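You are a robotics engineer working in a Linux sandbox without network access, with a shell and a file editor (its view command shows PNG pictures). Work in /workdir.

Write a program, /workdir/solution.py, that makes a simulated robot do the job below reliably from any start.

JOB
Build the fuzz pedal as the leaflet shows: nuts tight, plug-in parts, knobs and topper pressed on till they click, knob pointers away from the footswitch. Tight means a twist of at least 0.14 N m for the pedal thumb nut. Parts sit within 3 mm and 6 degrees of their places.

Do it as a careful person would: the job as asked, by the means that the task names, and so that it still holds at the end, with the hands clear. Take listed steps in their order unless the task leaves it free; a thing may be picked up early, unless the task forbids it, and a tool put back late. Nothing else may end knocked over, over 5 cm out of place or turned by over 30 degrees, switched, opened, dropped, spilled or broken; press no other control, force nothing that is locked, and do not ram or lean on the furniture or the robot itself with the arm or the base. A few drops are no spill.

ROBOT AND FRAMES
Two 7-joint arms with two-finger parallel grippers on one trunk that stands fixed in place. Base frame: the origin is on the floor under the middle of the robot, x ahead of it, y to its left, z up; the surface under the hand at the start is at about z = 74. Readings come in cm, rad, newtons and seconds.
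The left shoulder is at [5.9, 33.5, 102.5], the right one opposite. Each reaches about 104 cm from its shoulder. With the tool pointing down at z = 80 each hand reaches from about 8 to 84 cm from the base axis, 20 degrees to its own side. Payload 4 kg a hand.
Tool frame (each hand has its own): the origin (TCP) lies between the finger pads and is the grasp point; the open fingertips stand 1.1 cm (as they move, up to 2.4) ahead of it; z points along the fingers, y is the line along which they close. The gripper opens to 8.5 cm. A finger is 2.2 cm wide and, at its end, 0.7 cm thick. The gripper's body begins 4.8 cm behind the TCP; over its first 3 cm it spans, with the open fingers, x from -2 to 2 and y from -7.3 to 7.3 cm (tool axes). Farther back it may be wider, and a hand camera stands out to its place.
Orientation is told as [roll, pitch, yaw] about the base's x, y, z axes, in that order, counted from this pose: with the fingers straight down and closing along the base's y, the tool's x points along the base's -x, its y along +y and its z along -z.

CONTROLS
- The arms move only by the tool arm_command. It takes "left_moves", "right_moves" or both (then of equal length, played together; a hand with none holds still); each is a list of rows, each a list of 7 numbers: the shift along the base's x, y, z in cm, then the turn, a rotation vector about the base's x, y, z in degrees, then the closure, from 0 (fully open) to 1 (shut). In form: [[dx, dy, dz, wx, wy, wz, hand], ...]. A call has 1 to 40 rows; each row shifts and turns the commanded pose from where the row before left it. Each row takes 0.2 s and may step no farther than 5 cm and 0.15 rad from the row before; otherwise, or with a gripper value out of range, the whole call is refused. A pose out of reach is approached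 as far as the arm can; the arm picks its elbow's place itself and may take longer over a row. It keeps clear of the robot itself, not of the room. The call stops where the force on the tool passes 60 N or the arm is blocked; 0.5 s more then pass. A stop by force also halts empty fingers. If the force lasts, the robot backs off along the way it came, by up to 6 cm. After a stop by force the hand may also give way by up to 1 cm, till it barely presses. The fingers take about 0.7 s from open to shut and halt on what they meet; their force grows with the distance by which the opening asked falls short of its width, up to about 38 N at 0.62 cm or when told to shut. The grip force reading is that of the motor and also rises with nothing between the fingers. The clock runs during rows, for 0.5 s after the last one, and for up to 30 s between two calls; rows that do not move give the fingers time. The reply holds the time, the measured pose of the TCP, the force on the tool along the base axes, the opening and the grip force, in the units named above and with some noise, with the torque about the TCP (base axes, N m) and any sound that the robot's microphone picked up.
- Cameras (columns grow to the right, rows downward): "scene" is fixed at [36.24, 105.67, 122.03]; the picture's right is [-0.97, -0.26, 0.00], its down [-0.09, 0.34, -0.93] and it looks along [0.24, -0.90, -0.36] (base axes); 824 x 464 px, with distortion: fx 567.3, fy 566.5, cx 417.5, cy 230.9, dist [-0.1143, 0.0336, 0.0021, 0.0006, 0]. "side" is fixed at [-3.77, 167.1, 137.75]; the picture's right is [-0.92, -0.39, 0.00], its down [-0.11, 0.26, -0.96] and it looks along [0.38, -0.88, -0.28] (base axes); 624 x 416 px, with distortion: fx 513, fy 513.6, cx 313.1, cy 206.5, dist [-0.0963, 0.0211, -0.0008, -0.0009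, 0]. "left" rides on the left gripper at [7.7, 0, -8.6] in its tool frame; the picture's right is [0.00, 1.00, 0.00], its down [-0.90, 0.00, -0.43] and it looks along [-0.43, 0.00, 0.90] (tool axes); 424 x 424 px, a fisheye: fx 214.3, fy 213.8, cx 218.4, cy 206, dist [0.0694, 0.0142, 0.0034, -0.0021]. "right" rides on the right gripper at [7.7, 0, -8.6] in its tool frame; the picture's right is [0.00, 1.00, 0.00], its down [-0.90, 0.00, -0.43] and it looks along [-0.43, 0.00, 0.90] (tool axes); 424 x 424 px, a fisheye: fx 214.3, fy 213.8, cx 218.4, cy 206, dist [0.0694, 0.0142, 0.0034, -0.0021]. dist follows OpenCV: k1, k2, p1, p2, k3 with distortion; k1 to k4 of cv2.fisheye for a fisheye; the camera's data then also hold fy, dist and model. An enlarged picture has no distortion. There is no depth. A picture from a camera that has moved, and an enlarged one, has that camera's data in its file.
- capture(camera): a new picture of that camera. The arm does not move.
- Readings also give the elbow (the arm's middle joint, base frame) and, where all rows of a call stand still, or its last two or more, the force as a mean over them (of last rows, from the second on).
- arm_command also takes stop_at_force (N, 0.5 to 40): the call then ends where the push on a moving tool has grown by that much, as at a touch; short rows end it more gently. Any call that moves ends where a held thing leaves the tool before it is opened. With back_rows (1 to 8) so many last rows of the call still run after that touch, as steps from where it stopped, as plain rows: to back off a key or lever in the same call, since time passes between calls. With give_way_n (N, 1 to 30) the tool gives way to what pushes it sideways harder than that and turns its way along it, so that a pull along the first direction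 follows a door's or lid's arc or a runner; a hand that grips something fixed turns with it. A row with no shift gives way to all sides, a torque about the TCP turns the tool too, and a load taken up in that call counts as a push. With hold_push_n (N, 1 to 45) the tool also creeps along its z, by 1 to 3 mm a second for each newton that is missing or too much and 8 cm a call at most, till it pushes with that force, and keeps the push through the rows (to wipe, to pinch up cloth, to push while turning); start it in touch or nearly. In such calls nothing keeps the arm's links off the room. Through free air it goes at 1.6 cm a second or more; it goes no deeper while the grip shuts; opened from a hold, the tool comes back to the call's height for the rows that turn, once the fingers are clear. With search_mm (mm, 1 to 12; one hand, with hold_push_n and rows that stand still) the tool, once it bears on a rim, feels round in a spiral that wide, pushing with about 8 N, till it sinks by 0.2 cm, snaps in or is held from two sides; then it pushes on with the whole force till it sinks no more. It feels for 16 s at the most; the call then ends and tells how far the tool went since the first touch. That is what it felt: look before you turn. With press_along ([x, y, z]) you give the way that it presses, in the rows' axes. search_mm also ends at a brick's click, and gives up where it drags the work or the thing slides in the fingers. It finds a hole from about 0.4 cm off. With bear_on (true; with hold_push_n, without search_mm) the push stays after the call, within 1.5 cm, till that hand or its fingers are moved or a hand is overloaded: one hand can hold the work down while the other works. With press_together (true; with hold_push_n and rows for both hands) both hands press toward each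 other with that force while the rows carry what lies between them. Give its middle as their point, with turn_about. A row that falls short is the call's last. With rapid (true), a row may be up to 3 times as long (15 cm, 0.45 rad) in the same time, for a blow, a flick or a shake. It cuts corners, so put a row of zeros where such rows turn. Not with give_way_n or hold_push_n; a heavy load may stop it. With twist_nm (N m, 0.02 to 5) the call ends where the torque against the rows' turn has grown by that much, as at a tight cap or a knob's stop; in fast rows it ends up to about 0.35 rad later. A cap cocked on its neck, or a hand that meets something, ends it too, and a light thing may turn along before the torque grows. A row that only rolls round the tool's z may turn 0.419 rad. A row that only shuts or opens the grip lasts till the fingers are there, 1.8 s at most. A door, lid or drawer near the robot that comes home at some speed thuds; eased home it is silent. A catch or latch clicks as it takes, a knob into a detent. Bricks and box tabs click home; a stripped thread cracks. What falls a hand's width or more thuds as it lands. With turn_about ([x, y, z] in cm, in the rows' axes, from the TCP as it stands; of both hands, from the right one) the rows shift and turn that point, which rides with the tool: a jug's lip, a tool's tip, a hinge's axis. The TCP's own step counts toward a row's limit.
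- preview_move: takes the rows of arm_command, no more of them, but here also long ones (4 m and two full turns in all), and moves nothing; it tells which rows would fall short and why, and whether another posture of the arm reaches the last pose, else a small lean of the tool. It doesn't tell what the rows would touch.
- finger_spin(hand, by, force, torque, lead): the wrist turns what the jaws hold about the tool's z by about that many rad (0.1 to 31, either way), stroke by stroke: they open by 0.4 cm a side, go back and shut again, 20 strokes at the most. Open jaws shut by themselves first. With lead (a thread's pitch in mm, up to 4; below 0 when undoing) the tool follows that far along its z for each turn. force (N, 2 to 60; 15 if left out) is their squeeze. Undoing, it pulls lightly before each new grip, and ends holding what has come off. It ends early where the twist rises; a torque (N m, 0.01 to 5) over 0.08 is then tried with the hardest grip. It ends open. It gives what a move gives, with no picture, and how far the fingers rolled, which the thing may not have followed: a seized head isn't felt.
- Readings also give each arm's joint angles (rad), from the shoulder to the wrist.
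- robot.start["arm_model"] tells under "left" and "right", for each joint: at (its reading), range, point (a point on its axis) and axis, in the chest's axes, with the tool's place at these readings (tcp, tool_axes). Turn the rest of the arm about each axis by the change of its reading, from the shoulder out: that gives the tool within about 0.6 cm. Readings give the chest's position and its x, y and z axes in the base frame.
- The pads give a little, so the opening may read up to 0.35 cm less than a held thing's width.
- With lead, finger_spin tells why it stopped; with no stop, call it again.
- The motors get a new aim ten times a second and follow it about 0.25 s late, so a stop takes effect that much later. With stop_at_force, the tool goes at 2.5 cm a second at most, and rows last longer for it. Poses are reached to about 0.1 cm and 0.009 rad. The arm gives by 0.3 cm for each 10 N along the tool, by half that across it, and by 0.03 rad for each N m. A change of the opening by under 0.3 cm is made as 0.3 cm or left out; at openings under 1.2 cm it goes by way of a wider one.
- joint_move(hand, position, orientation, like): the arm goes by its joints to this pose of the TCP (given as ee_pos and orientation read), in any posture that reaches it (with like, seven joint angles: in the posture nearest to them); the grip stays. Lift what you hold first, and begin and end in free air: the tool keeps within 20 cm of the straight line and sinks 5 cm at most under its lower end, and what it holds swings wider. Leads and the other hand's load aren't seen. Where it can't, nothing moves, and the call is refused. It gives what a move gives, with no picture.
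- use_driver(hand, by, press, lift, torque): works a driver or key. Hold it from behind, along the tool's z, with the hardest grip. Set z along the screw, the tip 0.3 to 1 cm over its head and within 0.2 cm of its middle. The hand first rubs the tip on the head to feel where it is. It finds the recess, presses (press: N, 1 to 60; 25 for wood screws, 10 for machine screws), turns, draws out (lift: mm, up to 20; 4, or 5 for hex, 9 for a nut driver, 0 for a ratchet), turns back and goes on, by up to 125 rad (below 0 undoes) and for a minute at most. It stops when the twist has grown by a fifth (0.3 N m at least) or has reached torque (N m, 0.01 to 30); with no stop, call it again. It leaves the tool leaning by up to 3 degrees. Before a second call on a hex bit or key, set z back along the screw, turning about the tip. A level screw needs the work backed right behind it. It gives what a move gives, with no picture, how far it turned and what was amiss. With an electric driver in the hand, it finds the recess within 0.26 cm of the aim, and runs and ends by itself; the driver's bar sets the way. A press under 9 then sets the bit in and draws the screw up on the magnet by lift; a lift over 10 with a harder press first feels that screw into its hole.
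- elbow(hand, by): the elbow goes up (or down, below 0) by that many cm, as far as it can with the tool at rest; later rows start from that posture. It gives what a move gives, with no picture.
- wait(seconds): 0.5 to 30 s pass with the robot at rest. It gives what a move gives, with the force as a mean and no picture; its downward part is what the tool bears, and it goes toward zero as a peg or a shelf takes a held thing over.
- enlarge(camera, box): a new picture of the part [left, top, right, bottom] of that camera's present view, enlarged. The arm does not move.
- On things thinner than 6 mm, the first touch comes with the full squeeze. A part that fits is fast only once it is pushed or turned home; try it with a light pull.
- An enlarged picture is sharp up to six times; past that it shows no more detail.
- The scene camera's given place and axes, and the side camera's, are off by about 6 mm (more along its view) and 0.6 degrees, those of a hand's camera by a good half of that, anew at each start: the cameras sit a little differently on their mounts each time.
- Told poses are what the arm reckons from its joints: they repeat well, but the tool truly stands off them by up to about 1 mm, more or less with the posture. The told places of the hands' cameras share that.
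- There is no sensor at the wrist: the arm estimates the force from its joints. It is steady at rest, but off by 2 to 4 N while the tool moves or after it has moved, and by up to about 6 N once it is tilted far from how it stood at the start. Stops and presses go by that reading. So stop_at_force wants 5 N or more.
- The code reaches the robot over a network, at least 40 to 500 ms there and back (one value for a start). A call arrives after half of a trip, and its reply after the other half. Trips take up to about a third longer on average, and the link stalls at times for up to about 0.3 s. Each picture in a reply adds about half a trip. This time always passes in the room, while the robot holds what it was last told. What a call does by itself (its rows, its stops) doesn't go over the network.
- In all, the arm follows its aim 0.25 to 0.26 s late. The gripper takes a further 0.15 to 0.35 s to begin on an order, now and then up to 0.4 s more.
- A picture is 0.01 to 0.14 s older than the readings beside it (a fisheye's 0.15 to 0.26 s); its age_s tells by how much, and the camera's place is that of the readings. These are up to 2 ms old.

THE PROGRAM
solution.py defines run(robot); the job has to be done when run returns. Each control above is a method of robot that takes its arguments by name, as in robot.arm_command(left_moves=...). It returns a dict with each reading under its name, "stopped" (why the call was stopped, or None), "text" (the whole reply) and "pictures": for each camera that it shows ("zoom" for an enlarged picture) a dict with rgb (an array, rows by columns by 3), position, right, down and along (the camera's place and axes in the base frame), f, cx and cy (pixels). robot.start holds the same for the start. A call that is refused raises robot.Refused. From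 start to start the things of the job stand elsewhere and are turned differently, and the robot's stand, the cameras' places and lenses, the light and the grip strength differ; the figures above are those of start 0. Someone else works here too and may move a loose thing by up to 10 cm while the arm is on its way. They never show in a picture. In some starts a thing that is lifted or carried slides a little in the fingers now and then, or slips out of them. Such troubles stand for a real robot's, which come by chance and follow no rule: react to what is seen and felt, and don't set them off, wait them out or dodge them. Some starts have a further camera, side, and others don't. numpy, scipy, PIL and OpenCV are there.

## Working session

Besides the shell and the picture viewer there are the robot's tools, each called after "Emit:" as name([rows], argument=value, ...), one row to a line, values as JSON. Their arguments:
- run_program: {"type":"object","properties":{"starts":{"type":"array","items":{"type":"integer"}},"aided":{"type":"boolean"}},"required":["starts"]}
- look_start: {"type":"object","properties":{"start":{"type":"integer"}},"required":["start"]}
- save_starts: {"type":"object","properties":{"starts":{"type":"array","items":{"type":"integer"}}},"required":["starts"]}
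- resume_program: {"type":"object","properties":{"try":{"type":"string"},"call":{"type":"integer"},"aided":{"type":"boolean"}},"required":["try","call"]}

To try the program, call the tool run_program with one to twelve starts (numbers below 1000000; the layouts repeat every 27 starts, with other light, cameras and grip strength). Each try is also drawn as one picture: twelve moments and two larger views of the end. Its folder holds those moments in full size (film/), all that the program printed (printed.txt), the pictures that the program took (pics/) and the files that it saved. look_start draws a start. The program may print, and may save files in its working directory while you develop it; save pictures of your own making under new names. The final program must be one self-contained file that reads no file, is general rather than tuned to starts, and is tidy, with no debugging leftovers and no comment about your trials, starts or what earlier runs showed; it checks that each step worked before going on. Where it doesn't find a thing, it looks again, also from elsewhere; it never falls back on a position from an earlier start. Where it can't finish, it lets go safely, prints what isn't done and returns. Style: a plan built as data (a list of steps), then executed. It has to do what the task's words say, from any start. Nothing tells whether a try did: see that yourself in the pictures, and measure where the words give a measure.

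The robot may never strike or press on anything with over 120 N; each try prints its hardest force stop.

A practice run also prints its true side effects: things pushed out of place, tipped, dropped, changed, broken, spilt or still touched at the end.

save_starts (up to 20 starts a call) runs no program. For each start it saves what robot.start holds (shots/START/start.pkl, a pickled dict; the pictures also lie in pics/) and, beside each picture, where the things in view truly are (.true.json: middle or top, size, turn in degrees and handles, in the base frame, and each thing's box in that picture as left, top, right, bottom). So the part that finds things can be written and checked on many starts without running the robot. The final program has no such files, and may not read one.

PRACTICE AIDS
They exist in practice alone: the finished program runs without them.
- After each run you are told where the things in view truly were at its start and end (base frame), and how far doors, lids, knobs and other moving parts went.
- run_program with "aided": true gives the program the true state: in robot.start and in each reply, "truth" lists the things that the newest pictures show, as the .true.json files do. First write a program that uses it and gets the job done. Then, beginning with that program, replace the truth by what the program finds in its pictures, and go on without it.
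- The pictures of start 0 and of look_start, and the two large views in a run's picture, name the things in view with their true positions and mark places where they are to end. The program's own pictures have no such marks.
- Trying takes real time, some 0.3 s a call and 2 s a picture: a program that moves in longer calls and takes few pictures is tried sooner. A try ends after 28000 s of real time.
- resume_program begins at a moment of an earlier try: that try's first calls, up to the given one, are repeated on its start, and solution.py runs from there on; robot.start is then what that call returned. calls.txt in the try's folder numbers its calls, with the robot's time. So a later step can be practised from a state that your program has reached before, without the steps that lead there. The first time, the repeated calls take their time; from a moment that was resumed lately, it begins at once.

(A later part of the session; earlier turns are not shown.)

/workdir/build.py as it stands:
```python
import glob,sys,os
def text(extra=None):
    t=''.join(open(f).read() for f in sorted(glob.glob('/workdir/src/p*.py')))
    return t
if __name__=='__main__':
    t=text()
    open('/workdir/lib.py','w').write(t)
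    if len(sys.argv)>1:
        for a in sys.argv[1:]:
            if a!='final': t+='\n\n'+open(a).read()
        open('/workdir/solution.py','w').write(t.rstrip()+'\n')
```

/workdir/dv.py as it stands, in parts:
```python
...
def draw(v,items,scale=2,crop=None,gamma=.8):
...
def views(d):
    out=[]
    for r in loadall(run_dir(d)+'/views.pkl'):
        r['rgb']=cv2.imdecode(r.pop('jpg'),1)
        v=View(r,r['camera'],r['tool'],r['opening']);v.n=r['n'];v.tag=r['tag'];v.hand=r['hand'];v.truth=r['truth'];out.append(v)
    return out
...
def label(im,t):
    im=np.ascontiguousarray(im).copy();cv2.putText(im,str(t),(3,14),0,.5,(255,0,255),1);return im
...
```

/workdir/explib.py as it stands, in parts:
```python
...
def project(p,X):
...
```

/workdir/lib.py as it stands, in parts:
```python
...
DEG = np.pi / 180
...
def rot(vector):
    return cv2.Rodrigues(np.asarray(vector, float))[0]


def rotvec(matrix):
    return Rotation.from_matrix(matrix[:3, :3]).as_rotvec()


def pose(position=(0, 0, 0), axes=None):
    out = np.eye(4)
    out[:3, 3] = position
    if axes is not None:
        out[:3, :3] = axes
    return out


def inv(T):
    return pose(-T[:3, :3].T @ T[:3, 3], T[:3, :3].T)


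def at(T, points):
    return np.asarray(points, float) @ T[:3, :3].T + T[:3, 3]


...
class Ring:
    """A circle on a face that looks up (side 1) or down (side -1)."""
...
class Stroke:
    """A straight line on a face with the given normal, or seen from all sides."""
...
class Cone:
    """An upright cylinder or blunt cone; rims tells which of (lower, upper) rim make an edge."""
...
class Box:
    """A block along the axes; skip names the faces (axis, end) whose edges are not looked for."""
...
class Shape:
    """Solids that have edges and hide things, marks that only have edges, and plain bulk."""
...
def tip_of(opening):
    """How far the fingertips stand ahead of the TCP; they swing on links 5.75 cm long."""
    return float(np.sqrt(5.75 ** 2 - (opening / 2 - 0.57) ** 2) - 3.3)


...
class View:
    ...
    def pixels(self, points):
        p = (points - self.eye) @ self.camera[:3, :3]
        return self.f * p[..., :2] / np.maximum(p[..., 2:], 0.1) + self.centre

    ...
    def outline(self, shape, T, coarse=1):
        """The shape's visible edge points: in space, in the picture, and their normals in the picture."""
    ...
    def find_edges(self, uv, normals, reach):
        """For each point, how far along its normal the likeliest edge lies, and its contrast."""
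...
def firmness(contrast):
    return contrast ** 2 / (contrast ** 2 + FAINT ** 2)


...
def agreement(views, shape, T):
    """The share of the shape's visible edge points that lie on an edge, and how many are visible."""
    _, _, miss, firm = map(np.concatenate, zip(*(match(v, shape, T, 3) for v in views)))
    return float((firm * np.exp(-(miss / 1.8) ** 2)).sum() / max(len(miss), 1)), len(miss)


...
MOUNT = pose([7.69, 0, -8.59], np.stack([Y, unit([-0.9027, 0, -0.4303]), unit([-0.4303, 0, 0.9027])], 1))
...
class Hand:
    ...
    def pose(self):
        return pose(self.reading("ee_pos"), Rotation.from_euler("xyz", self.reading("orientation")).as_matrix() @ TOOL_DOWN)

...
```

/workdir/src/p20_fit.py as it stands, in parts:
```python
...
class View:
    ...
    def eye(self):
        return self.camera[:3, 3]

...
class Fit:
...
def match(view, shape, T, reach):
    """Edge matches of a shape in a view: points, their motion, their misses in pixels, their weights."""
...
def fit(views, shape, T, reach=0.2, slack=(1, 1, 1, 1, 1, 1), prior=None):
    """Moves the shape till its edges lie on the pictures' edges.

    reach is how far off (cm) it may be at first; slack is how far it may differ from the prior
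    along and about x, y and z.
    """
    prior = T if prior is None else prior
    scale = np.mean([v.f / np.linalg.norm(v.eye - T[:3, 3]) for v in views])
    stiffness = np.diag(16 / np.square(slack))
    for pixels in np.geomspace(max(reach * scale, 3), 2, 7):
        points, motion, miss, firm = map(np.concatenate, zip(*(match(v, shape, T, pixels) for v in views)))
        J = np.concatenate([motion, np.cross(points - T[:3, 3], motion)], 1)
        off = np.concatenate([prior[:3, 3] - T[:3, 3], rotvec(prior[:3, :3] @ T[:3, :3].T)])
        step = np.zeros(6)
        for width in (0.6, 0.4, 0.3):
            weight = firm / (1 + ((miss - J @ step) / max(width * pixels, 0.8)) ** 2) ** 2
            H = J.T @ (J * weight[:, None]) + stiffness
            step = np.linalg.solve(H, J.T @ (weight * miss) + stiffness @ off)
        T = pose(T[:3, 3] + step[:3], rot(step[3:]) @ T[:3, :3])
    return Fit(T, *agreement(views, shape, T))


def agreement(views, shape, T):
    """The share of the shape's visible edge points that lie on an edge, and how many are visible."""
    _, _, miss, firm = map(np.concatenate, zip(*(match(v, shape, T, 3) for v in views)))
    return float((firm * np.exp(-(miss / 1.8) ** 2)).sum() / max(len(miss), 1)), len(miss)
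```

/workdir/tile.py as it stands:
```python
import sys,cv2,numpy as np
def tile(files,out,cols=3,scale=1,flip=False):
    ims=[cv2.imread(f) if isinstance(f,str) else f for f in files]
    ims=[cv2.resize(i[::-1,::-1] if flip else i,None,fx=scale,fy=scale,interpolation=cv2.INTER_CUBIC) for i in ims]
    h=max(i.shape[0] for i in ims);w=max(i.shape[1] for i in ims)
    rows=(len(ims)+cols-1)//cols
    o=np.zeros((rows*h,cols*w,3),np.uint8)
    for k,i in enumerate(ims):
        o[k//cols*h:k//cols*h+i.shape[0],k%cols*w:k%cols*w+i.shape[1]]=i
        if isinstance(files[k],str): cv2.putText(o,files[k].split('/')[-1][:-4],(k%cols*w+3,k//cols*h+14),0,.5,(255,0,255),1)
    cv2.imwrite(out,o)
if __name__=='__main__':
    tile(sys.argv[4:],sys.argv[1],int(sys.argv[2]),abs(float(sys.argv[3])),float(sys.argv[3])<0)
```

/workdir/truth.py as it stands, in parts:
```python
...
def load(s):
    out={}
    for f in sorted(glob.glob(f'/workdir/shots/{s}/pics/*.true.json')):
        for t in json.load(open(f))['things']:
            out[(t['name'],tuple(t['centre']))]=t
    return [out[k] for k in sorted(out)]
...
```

View /workdir/pics/a.png

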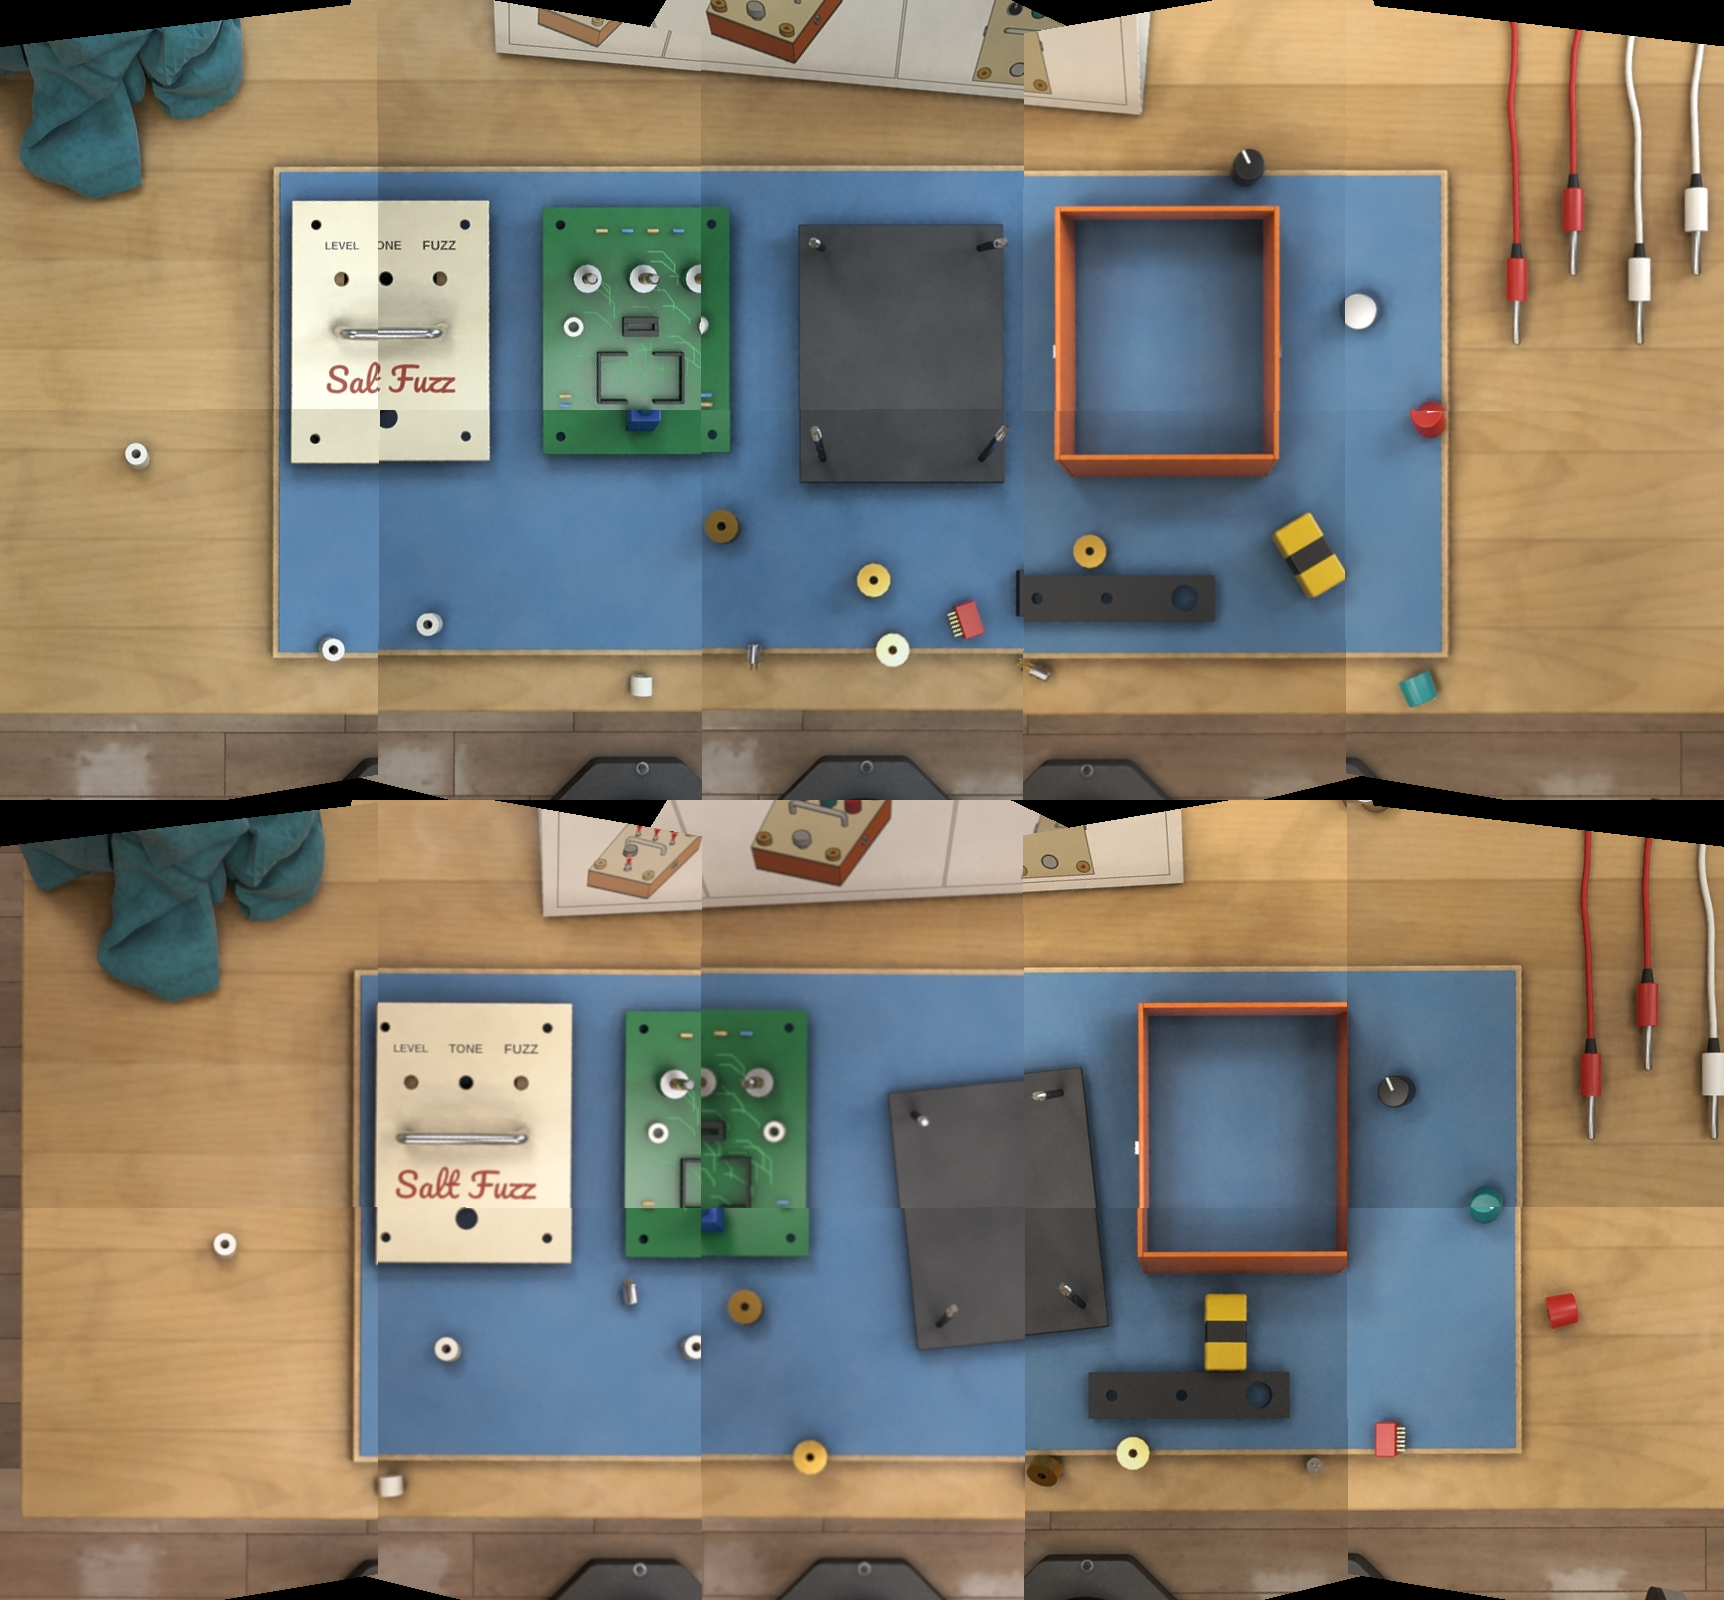

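```bash
cd /workdir; cat > t10.py <<'E'
from dv import *
import sys
from explib import project
ims=[]
for s in range(27):
    st=pickle.load(open(f'shots/{s}/start.pkl','rb'));p=st['pictures']['right']
    xs=np.arange(108,44,-.2);ys=np.arange(5,-70,-.2)
    P=np.stack([*np.meshgrid(xs,ys,indexing='ij'),np.full((len(xs),len(ys)),75.)],-1)
    uv=project(p,P.reshape(-1,3)).reshape(*P.shape[:2],2).astype(np.float32)
    ims.append(label(cv2.remap(p['rgb'],uv,None,cv2.INTER_CUBIC)[...,::-1],s))
tile(ims,'pics/a.png',5,1)
E
python3 t10.py
```

```text
(no output)
```

View /workdir/pics/a.png

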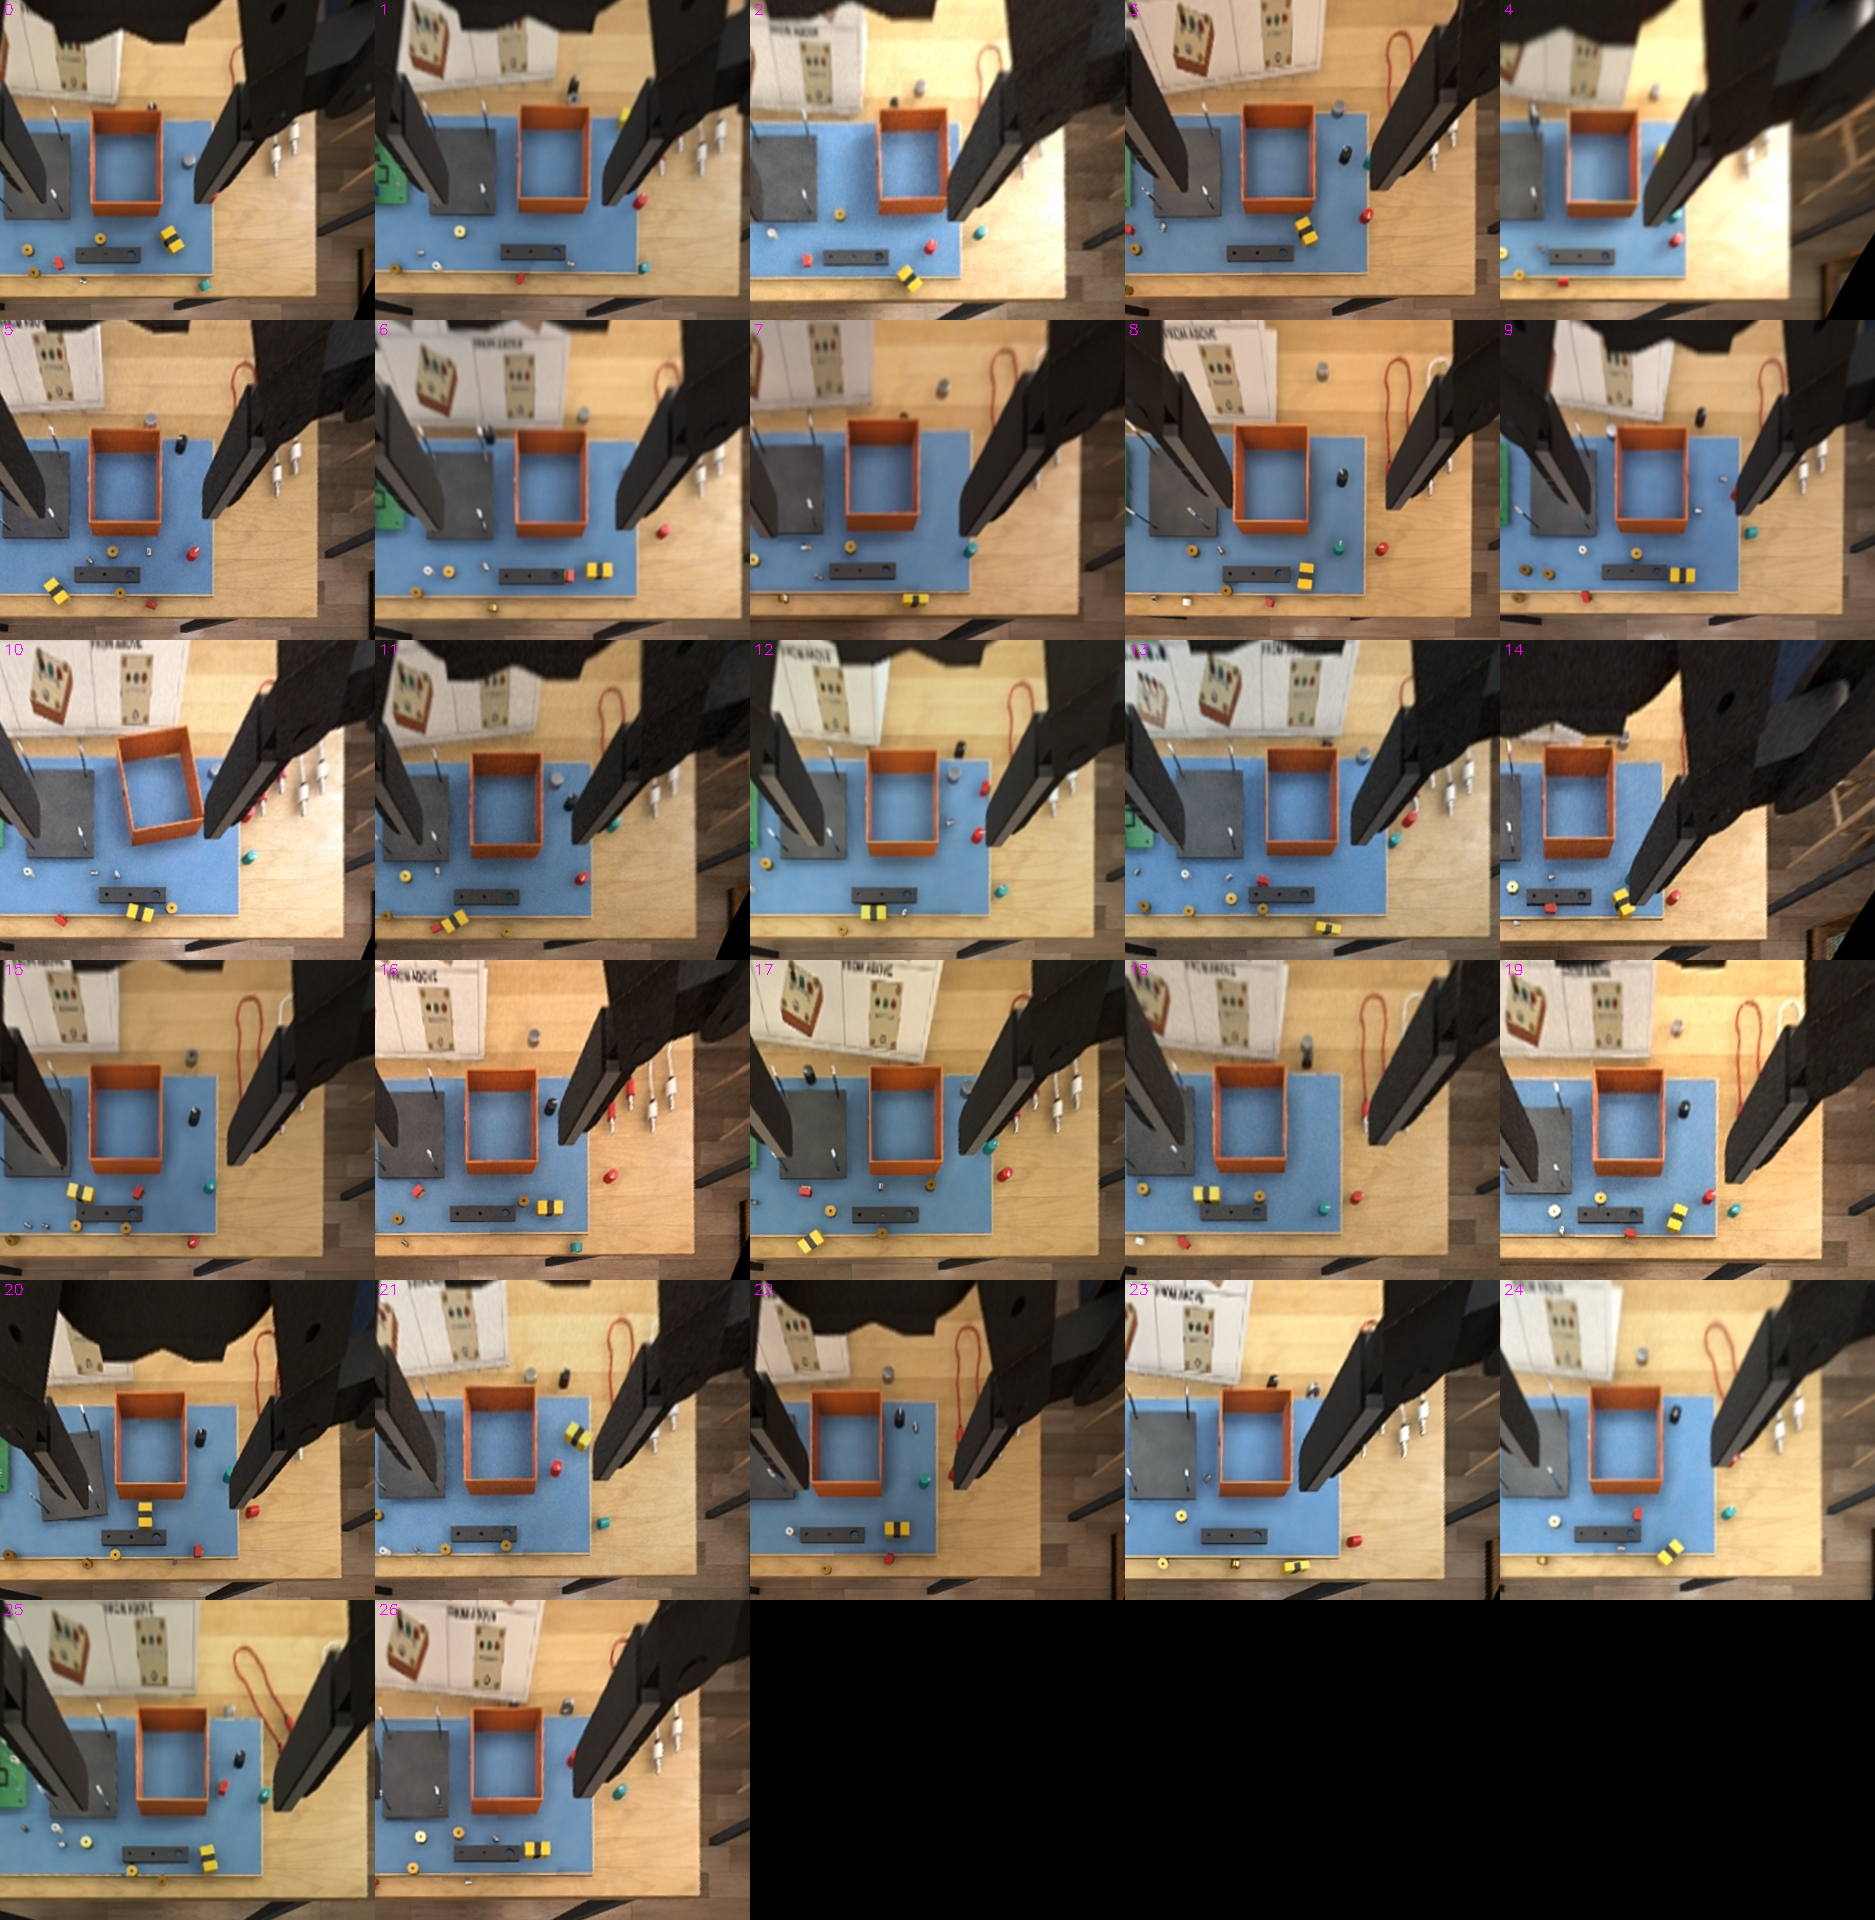

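```bash
cd /workdir
cat > t11.py <<'E'
from dv import *
from scipy.optimize import least_squares
import sys
POSTS=[(a,b) for a in(-7,7) for b in(-5,5)]
B=Shape([Box((-8.1,8.1),(-6.1,6.1),(-.16,0),skip=[(2,0)])]+[Cone(.6,0,.6,(.6,y),rims=(0,1),sides=False) for y in(-4.2,4.2)]+[Cone(.3,3.1,4.15,(3.6,y),rims=(0,0)) for y in(-3.4,0,3.4)],[Ring(.3,0,p) for p in POSTS],step=.12)
A=Shape([Box((-8.5,8.5),(-6.5,6.5),(-.3,0),skip=[(2,0)])]+[Cone(.24,0.3,5.15,p,rims=(0,0)) for p in POSTS],step=.12)
def d6(x):return pose(x[:3],rot(x[3:]))
def calib(V,shape,T0):
    x=np.zeros(12)
    for reach in(14,8,4,3,2,2):
        M=[]
        for v in V:
            v.camera=v.tool@MOUNT@d6(x[:6]);T=T0@d6(x[6:])
            P,uv,n=v.outline(shape,T);m,c=v.find_edges(uv,n,reach)
            M.append((at(inv(T),P),uv+m[:,None]*n,n,firmness(c)))
        def res(x):
            r=[]
            for v,(P,uv,n,w) in zip(V,M):
                v.camera=v.tool@MOUNT@d6(x[:6])
                r.append(((v.pixels(at(T0@d6(x[6:]),P))-uv)*n).sum(1)*w)
            return np.concatenate(r+[x[:3]/.3])
        s=least_squares(res,x,loss='cauchy',f_scale=reach/4);x=s.x
    res(x)
    print('mount',x[:3],x[3:6]/DEG,'thing',(T0@d6(x[6:]))[:3,3],x[9:]/DEG,'mad %.2f'%np.median(abs(s.fun)),len(V),'%.2f'%agreement(V,shape,T0@d6(x[6:]))[0])
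    return MOUNT@d6(x[:6])
if __name__=='__main__':
    ref={};ims=[]
    for s in(0,2,10,20):
        d=f'runs/016_start{s}';V=views(d);tr=pickle.load(open(d+'/truth.pkl','rb'))
        for h in('left','right'):
            t=[t for t in tr if ('circuit' if h=='left' else 'base') in t['name']][0]
            T0=pose([*t['centre'][:2],76.17 if h=='left' else 76.1],rot((t['yaw']+90)*DEG*Z))
            ref[s,h]=calib([v for v in V if v.tag=='cal' and v.hand==h],B if h=='left' else A,T0)
            if s in(0,20):
              for v in V:
                if v.tag=='finger' and v.hand==h:
                    v.camera=v.tool@ref[s,h];v.screens=[];w=v.opening;t=tip_of(w)
                    ims.append(draw(v,[(Shape([Box((-1.1,1.1),(s_*w/2,s_*(w/2+.65)),(t,t-3.75)) for s_ in(-1,1)]),v.tool)],1.4,gamma=.55))
    pickle.dump(ref,open('ref.pkl','wb'))
    tile(ims[:9],'pics/a.png',3)
E
python3 t11.py
```

```text
mount [ 0.284  0.283 -0.251] [-0.184  0.009  0.012] thing [73.911 14.412 76.209] [-0.051 -0.101 -0.029] mad 0.18 7 0.91
mount [ 0.058  0.042 -0.576] [-0.16  -0.021 -0.07 ] thing [72.581 -2.471 76.234] [-0.03   0.009  0.16 ] mad 0.36 7 0.81
mount [0.305 0.286 0.239] [-0.071 -0.227 -0.366] thing [73.97  14.498 76.248] [ 0.183 -0.094  0.14 ] mad 0.30 7 0.84
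mount [-0.072  0.341 -0.248] [-0.045 -0.414  0.3  ] thing [72.485 -2.436 76.159] [0.338 0.015 0.029] mad 0.34 7 0.80
mount [ 0.107 -0.059 -0.159] [-0.063 -0.426 -0.186] thing [74.009  9.457 76.222] [ 0.173 -0.104  0.033] mad 0.22 7 0.88
mount [-0.163  0.043  0.424] [-0.005  0.069 -0.288] thing [72.51  -7.558 76.107] [0.052 0.08  0.224] mad 0.26 7 0.83
mount [-0.082 -0.128  0.3  ] [-0.234  0.309 -0.246] thing [73.993  9.468 76.151] [-0.027  0.115 -0.057] mad 0.20 7 0.90
mount [ 0.168  0.194 -0.492] [-0.546  0.001  0.279] thing [69.23  -9.03  76.158] [ 0.073 -0.026 -0.04 ] mad 0.24 7 0.86
```

View /workdir/pics/a.png

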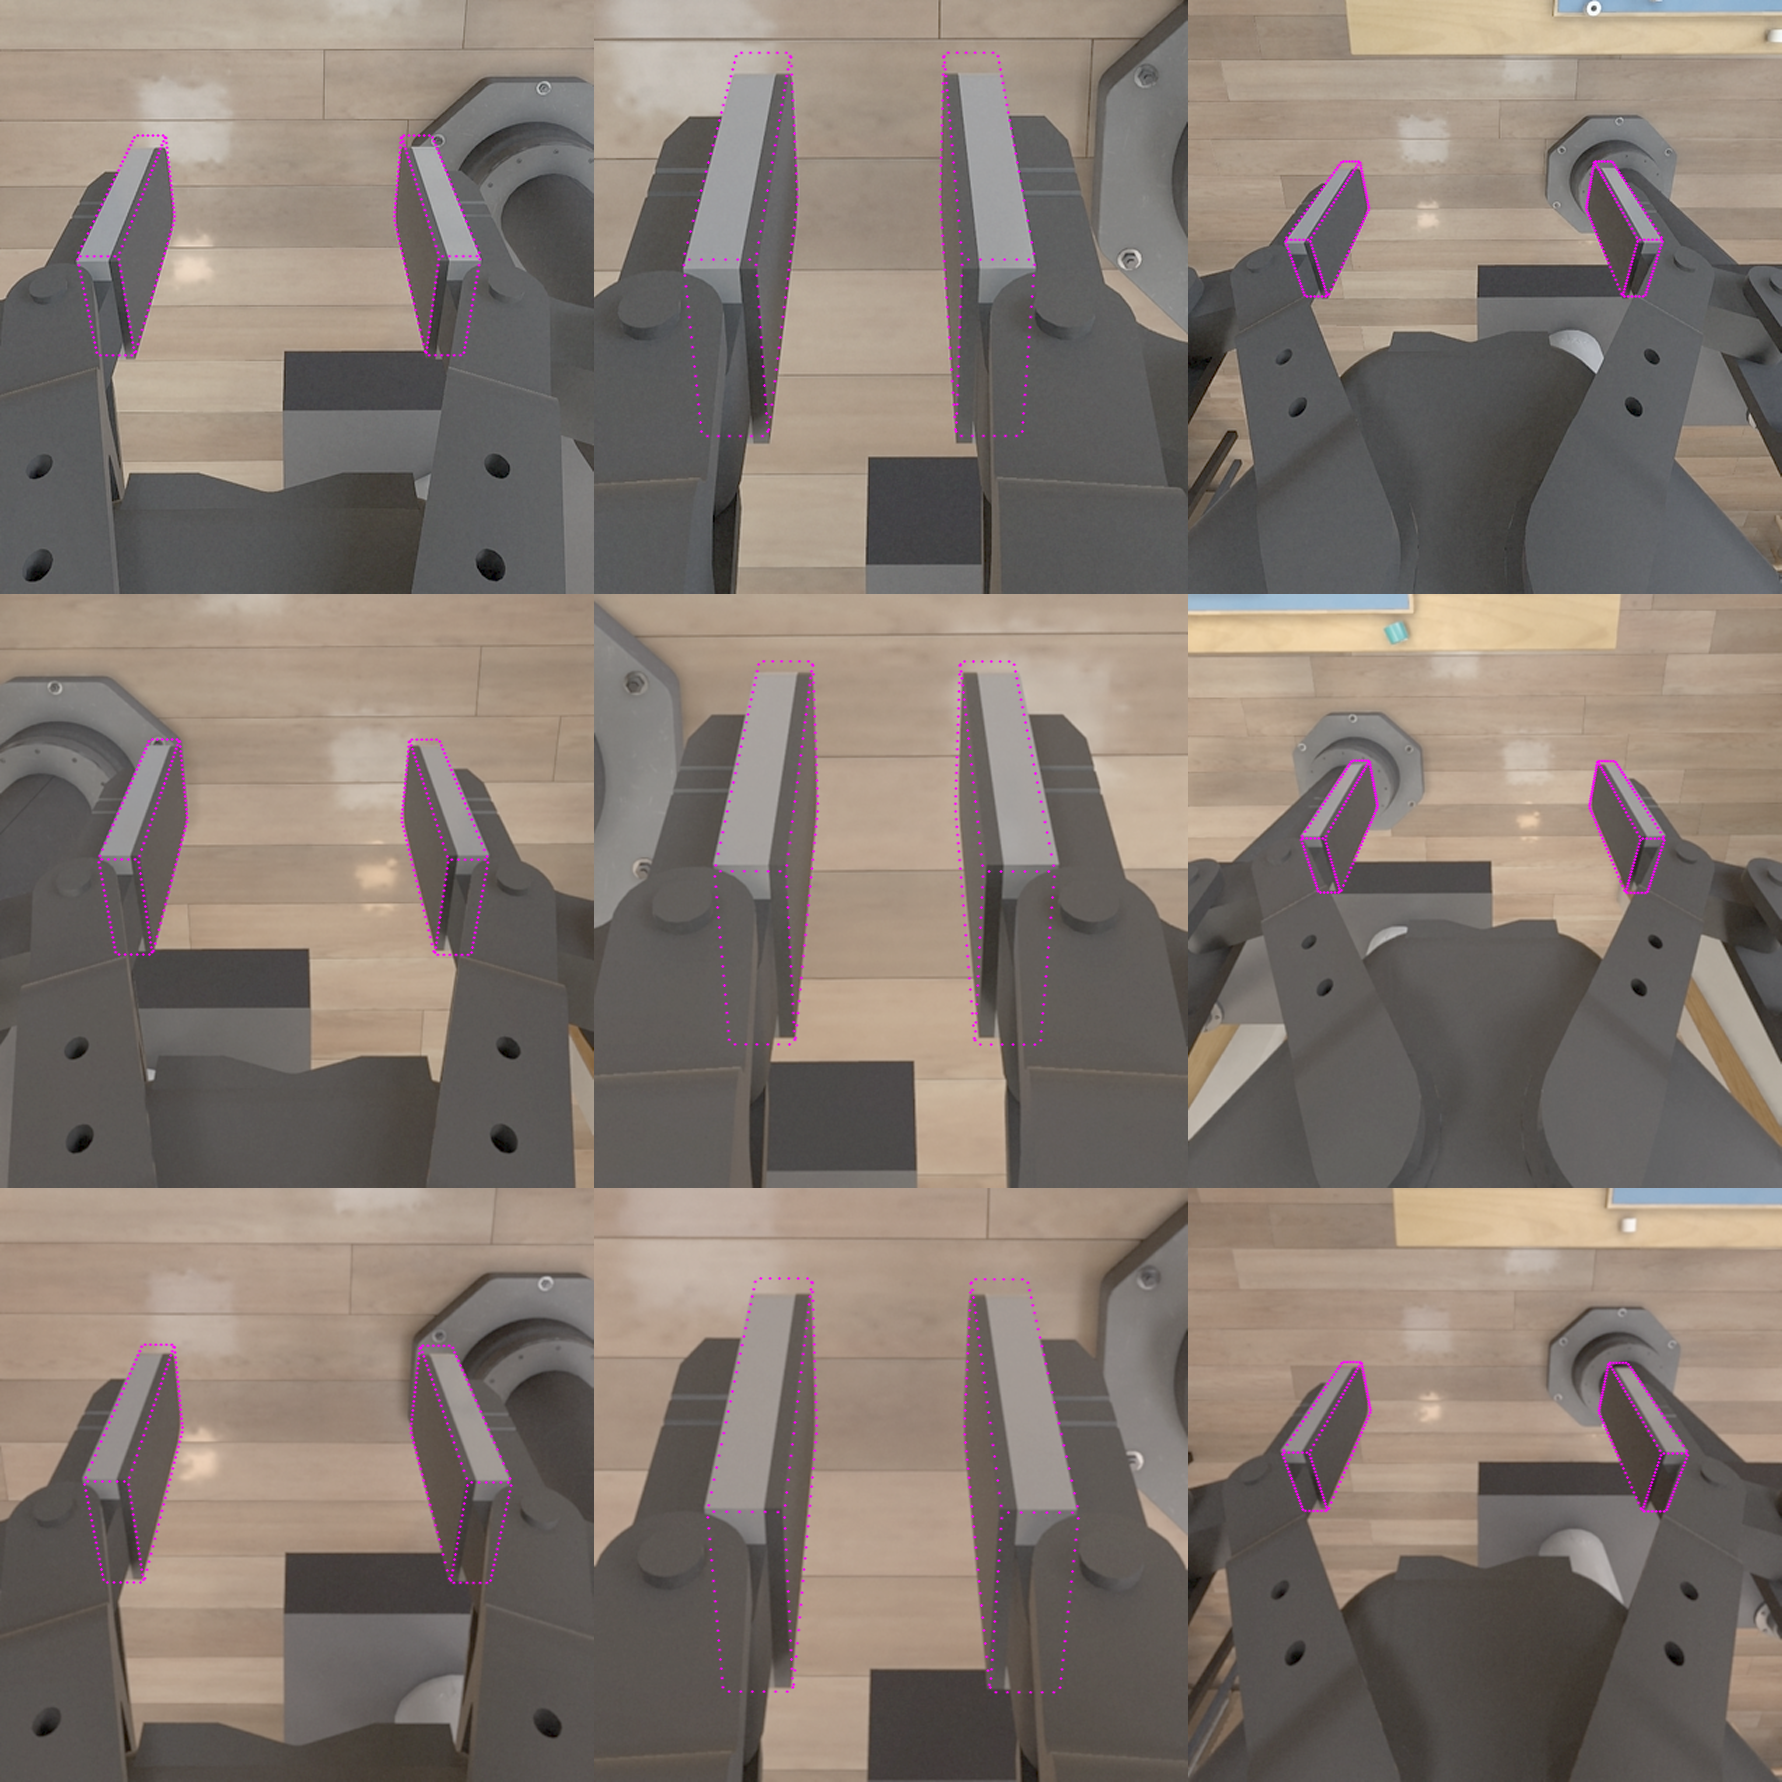

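```bash
cd /workdir; python3 - <<'E'
s=open('/workdir/src/p20_fit.py').read()
s=s.replace('''    along and about x, y and z.
    """
''','''    along and about x, y and z. A list of shapes gives one for each view.
    """
    shapes = shape if isinstance(shape, list) else [shape] * len(views)
''').replace("zip(*(match(v, shape, T, pixels) for v in views)))","zip(*(match(*p, T, pixels) for p in zip(views, shapes))))")
s=s.replace("return Fit(T, *agreement(views, shape, T))","return Fit(T, *agreement(views, shapes, T))")
s=s.replace('''def agreement(views, shape, T):
    """The share of the shape's visible edge points that lie on an edge, and how many are visible."""
    _, _, miss, firm = map(np.concatenate, zip(*(match(v, shape, T, 3) for v in views)))''','''def agreement(views, shapes, T):
    """The share of the visible edge points that lie on an edge, and how many are visible."""
    shapes = shapes if isinstance(shapes, list) else [shapes] * len(views)
    _, _, miss, firm = map(np.concatenate, zip(*(match(*p, T, 3) for p in zip(views, shapes))))''')
open('/workdir/src/p20_fit.py','w').write(s)
E
python3 build.py; cat > t12.py <<'E'
from dv import *
ref=pickle.load(open('ref.pkl','rb'))
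def pads(w,a,b,back,tx,tz,far,near):
    t=tip_of(w);M=[]
    for s in(-1,1):
        y=s*w/2
        M+=[Stroke((1.1,y+s*d,t-3.6),(1.1,y+s*d,t-.7)) for d in(a,b)]
        M+=[Stroke((1.1,y+s*.25,t-back),(1.1,y+s*.6,t-back)),Stroke((1,y+s*.05,t-tz),(1,y+s*.55,t-tz))]
        M+=[Stroke((-1.1,y+s*far,t-3.6),(-1.1,y+s*far,t-.7))]
    return Shape([],M,step=.015)
def joint(x0,use,rounds=8):
    x=np.array(x0,float);S={k:np.eye(4) for k in D}
    for it in range(rounds):
        for k,V in D.items():
            V=[V[i] for i in use]
            S[k]=fit(V,[pads(v.opening,*x) for v in V],S[k],.2 if it==0 else .05,(.5,.5,.5,.01,.01,.01),np.eye(4)).pose
        rows=[];rhs=[];W=[]
        for k,V in D.items():
            for v in [V[i] for i in use]:
                P,uv,n=v.outline(pads(v.opening,*x),S[k]);m,c=v.find_edges(uv,n,4);J=[]
                for i in range(len(x)):
                    y=x.copy();y[i]+=.001;_,u2,_=v.outline(pads(v.opening,*y),S[k]);j=np.linalg.norm(u2[None]-uv[:,None],axis=2).argmin(1)
                    J.append(np.clip(((u2[j]-uv)*n).sum(1)/.001,-200,200))
                rows.append(np.array(J).T);rhs.append(m);W.append(firmness(c)/(1+(m/2)**2))
        J,m,w=map(np.concatenate,(rows,rhs,W))
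        x+=np.linalg.solve(J.T@(J*w[:,None])+100*np.eye(len(x)),J.T@(w*m))
    print(x,np.median(abs(m)))
    for k in D:print(k,S[k][:3,3],rotvec(S[k])/DEG,[v.opening for v in D[k]])
    return x,S
D={}
for s in(0,2,10,20):
    for v in views(f'runs/016_start{s}'):
        if v.tag=='finger':
            v.camera=ref[s,v.hand];v.tool=np.eye(4);v.screens=[];D.setdefault((s,v.hand),[]).append(v)
if __name__=='__main__':
  x,S=joint([.19,.65,3.75,1,.15,0,0],[0,1,2])
  for k,V in D.items():
    for v in V:v.camera=MOUNT
    for use in([0,1,2],[1,2],[0,1]):
        W=[V[i] for i in use];sh=[pads(v.opening,*x) for v in W]
        r=fit(W,sh,np.eye(4),.6,(.5,.5,.5,.01,.01,.01));r=fit(W,sh,r.pose,.1,(.5,.5,.5,.012,.012,.012),np.eye(4))
        e=inv(r.pose)@MOUNT@inv(ref[k]);print(k,use,e[:3,3],at(e,[0,0,12])-[0,0,12],rotvec(e)/DEG,round(r.score,2))
E
python3 t12.py
```

```text
[ 0.149  0.657  3.747  1.     0.194 -0.     0.   ] 0.1853308528661728
(0, 'right') [0.063 0.003 0.005] [-0.035 -0.122 -0.233] [5.04, 1.79, 8.53]
(0, 'left') [-0.052  0.004 -0.054] [ 0.027  0.127 -0.041] [5.04, 1.85, 8.53]
(2, 'right') [-0.018 -0.001 -0.028] [-0.014  0.056  0.097] [5.04, 1.85, 8.48]
(2, 'left') [ 0.019  0.04  -0.081] [ 0.125  0.037 -0.024] [5.04, 1.85, 8.53]
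(10, 'right') [ 0.006 -0.008 -0.041] [ 0.008 -0.036 -0.21 ] [5.0, 1.81, 8.53]
(10, 'left') [-0.     0.033 -0.034] [0.135 0.016 0.018] [5.04, 1.85, 8.53]
(20, 'right') [ 0.011 -0.013  0.035] [-0.062 -0.115  0.117] [5.03, 1.84, 8.52]
(20, 'left') [ 0.025 -0.019 -0.005] [-0.117 -0.25   0.015] [5.03, 1.84, 8.48]
(0, 'right') [0, 1, 2] [-0.062 -0.005 -0.005] [-0.03  -0.013 -0.005] [0.035 0.157 0.225] 0.84
(0, 'right') [1, 2] [-0.08  -0.005  0.019] [-0.044  0.006  0.018] [-0.05   0.17   0.108] 0.81
(0, 'right') [0, 1] [-0.052 -0.014 -0.021] [-0.031  0.006 -0.021] [-0.096  0.1    0.019] 0.79
(0, 'left') [0, 1, 2] [ 0.616 -0.248 -0.117] [ 0.642 -0.239 -0.117] [-0.043  0.123  0.127] 0.28
(0, 'left') [1, 2] [-0.291 -0.331  0.911] [-0.254 -0.452  0.91 ] [ 0.578  0.179 -0.668] 0.3
(0, 'left') [0, 1] [ 0.614 -0.248 -0.117] [ 0.653 -0.225 -0.117] [-0.109  0.185  0.125] 0.28
(2, 'right') [0, 1, 2] [0.017 0.001 0.029] [0.007 0.011 0.029] [-0.044 -0.05  -0.156] 0.93
(2, 'right') [1, 2] [0.02  0.001 0.031] [0.029 0.011 0.031] [-0.052  0.042 -0.17 ] 0.91
(2, 'right') [0, 1] [0.027 0.001 0.012] [-0.004  0.005  0.012] [-0.022 -0.15  -0.139] 0.94
(2, 'left') [0, 1, 2] [-0.019 -0.04   0.081] [-0.026 -0.008  0.081] [-0.15  -0.033  0.025] 0.91
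(2, 'left') [1, 2] [-0.015 -0.04   0.078] [-0.012 -0.008  0.078] [-0.154  0.011  0.028] 0.91
(2, 'left') [0, 1] [ 0.586 -0.267 -0.605] [ 0.595 -0.237 -0.605] [-0.145  0.043  0.04 ] 0.31
(10, 'right') [0, 1, 2] [-0.006  0.008  0.04 ] [-0.001  0.007  0.04 ] [0.006 0.024 0.241] 0.91
(10, 'right') [1, 2] [0.013 0.004 0.015] [-0.003  0.018  0.015] [-0.066 -0.078  0.112] 0.89
(10, 'right') [0, 1] [-0.018  0.007  0.06 ] [0.012 0.005 0.06 ] [0.011 0.144 0.261] 0.95
(10, 'left') [0, 1, 2] [-0.    -0.033  0.034] [-0.002  0.005  0.034] [-0.183 -0.01  -0.041] 0.93
(10, 'left') [1, 2] [ 0.005 -0.034  0.029] [0.005 0.005 0.029] [-0.183 -0.003 -0.051] 0.92
(10, 'left') [0, 1] [ 0.006 -0.034  0.025] [-0.006  0.006  0.025] [-0.19  -0.057 -0.023] 0.94
(20, 'right') [0, 1, 2] [-0.012  0.013 -0.032] [ 0.027 -0.001 -0.032] [ 0.069  0.185 -0.129] 0.94
(20, 'right') [1, 2] [-0.009  0.013 -0.036] [ 0.031 -0.006 -0.036] [ 0.089  0.192 -0.14 ] 0.94
(20, 'right') [0, 1] [-0.009  0.013 -0.036] [ 0.024 -0.001 -0.036] [ 0.068  0.157 -0.092] 0.95
(20, 'left') [0, 1, 2] [-0.025  0.019  0.006] [ 0.036 -0.01   0.006] [0.141 0.291 0.004] 0.93
(20, 'left') [1, 2] [-0.024  0.019  0.007] [ 0.04  -0.012  0.007] [0.143 0.309 0.009] 0.92
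(20, 'left') [0, 1] [-0.024  0.019  0.006] [ 0.041 -0.011  0.005] [0.143 0.313 0.018] 0.94
```

```bash
cd /workdir; ls runs/015_start0/film/ | head -20; python3 tile.py pics/a.png 2 1 $(ls runs/015_start0/film/*.png | tail -2)
```

```text
00_16s.png
01_22s.png
02_29s.png
03_36s.png
04_41s.png
05_50s.png
06_55s.png
07_64s.png
08_70s.png
09_76s.png
10_84s.png
11_86s.png
```

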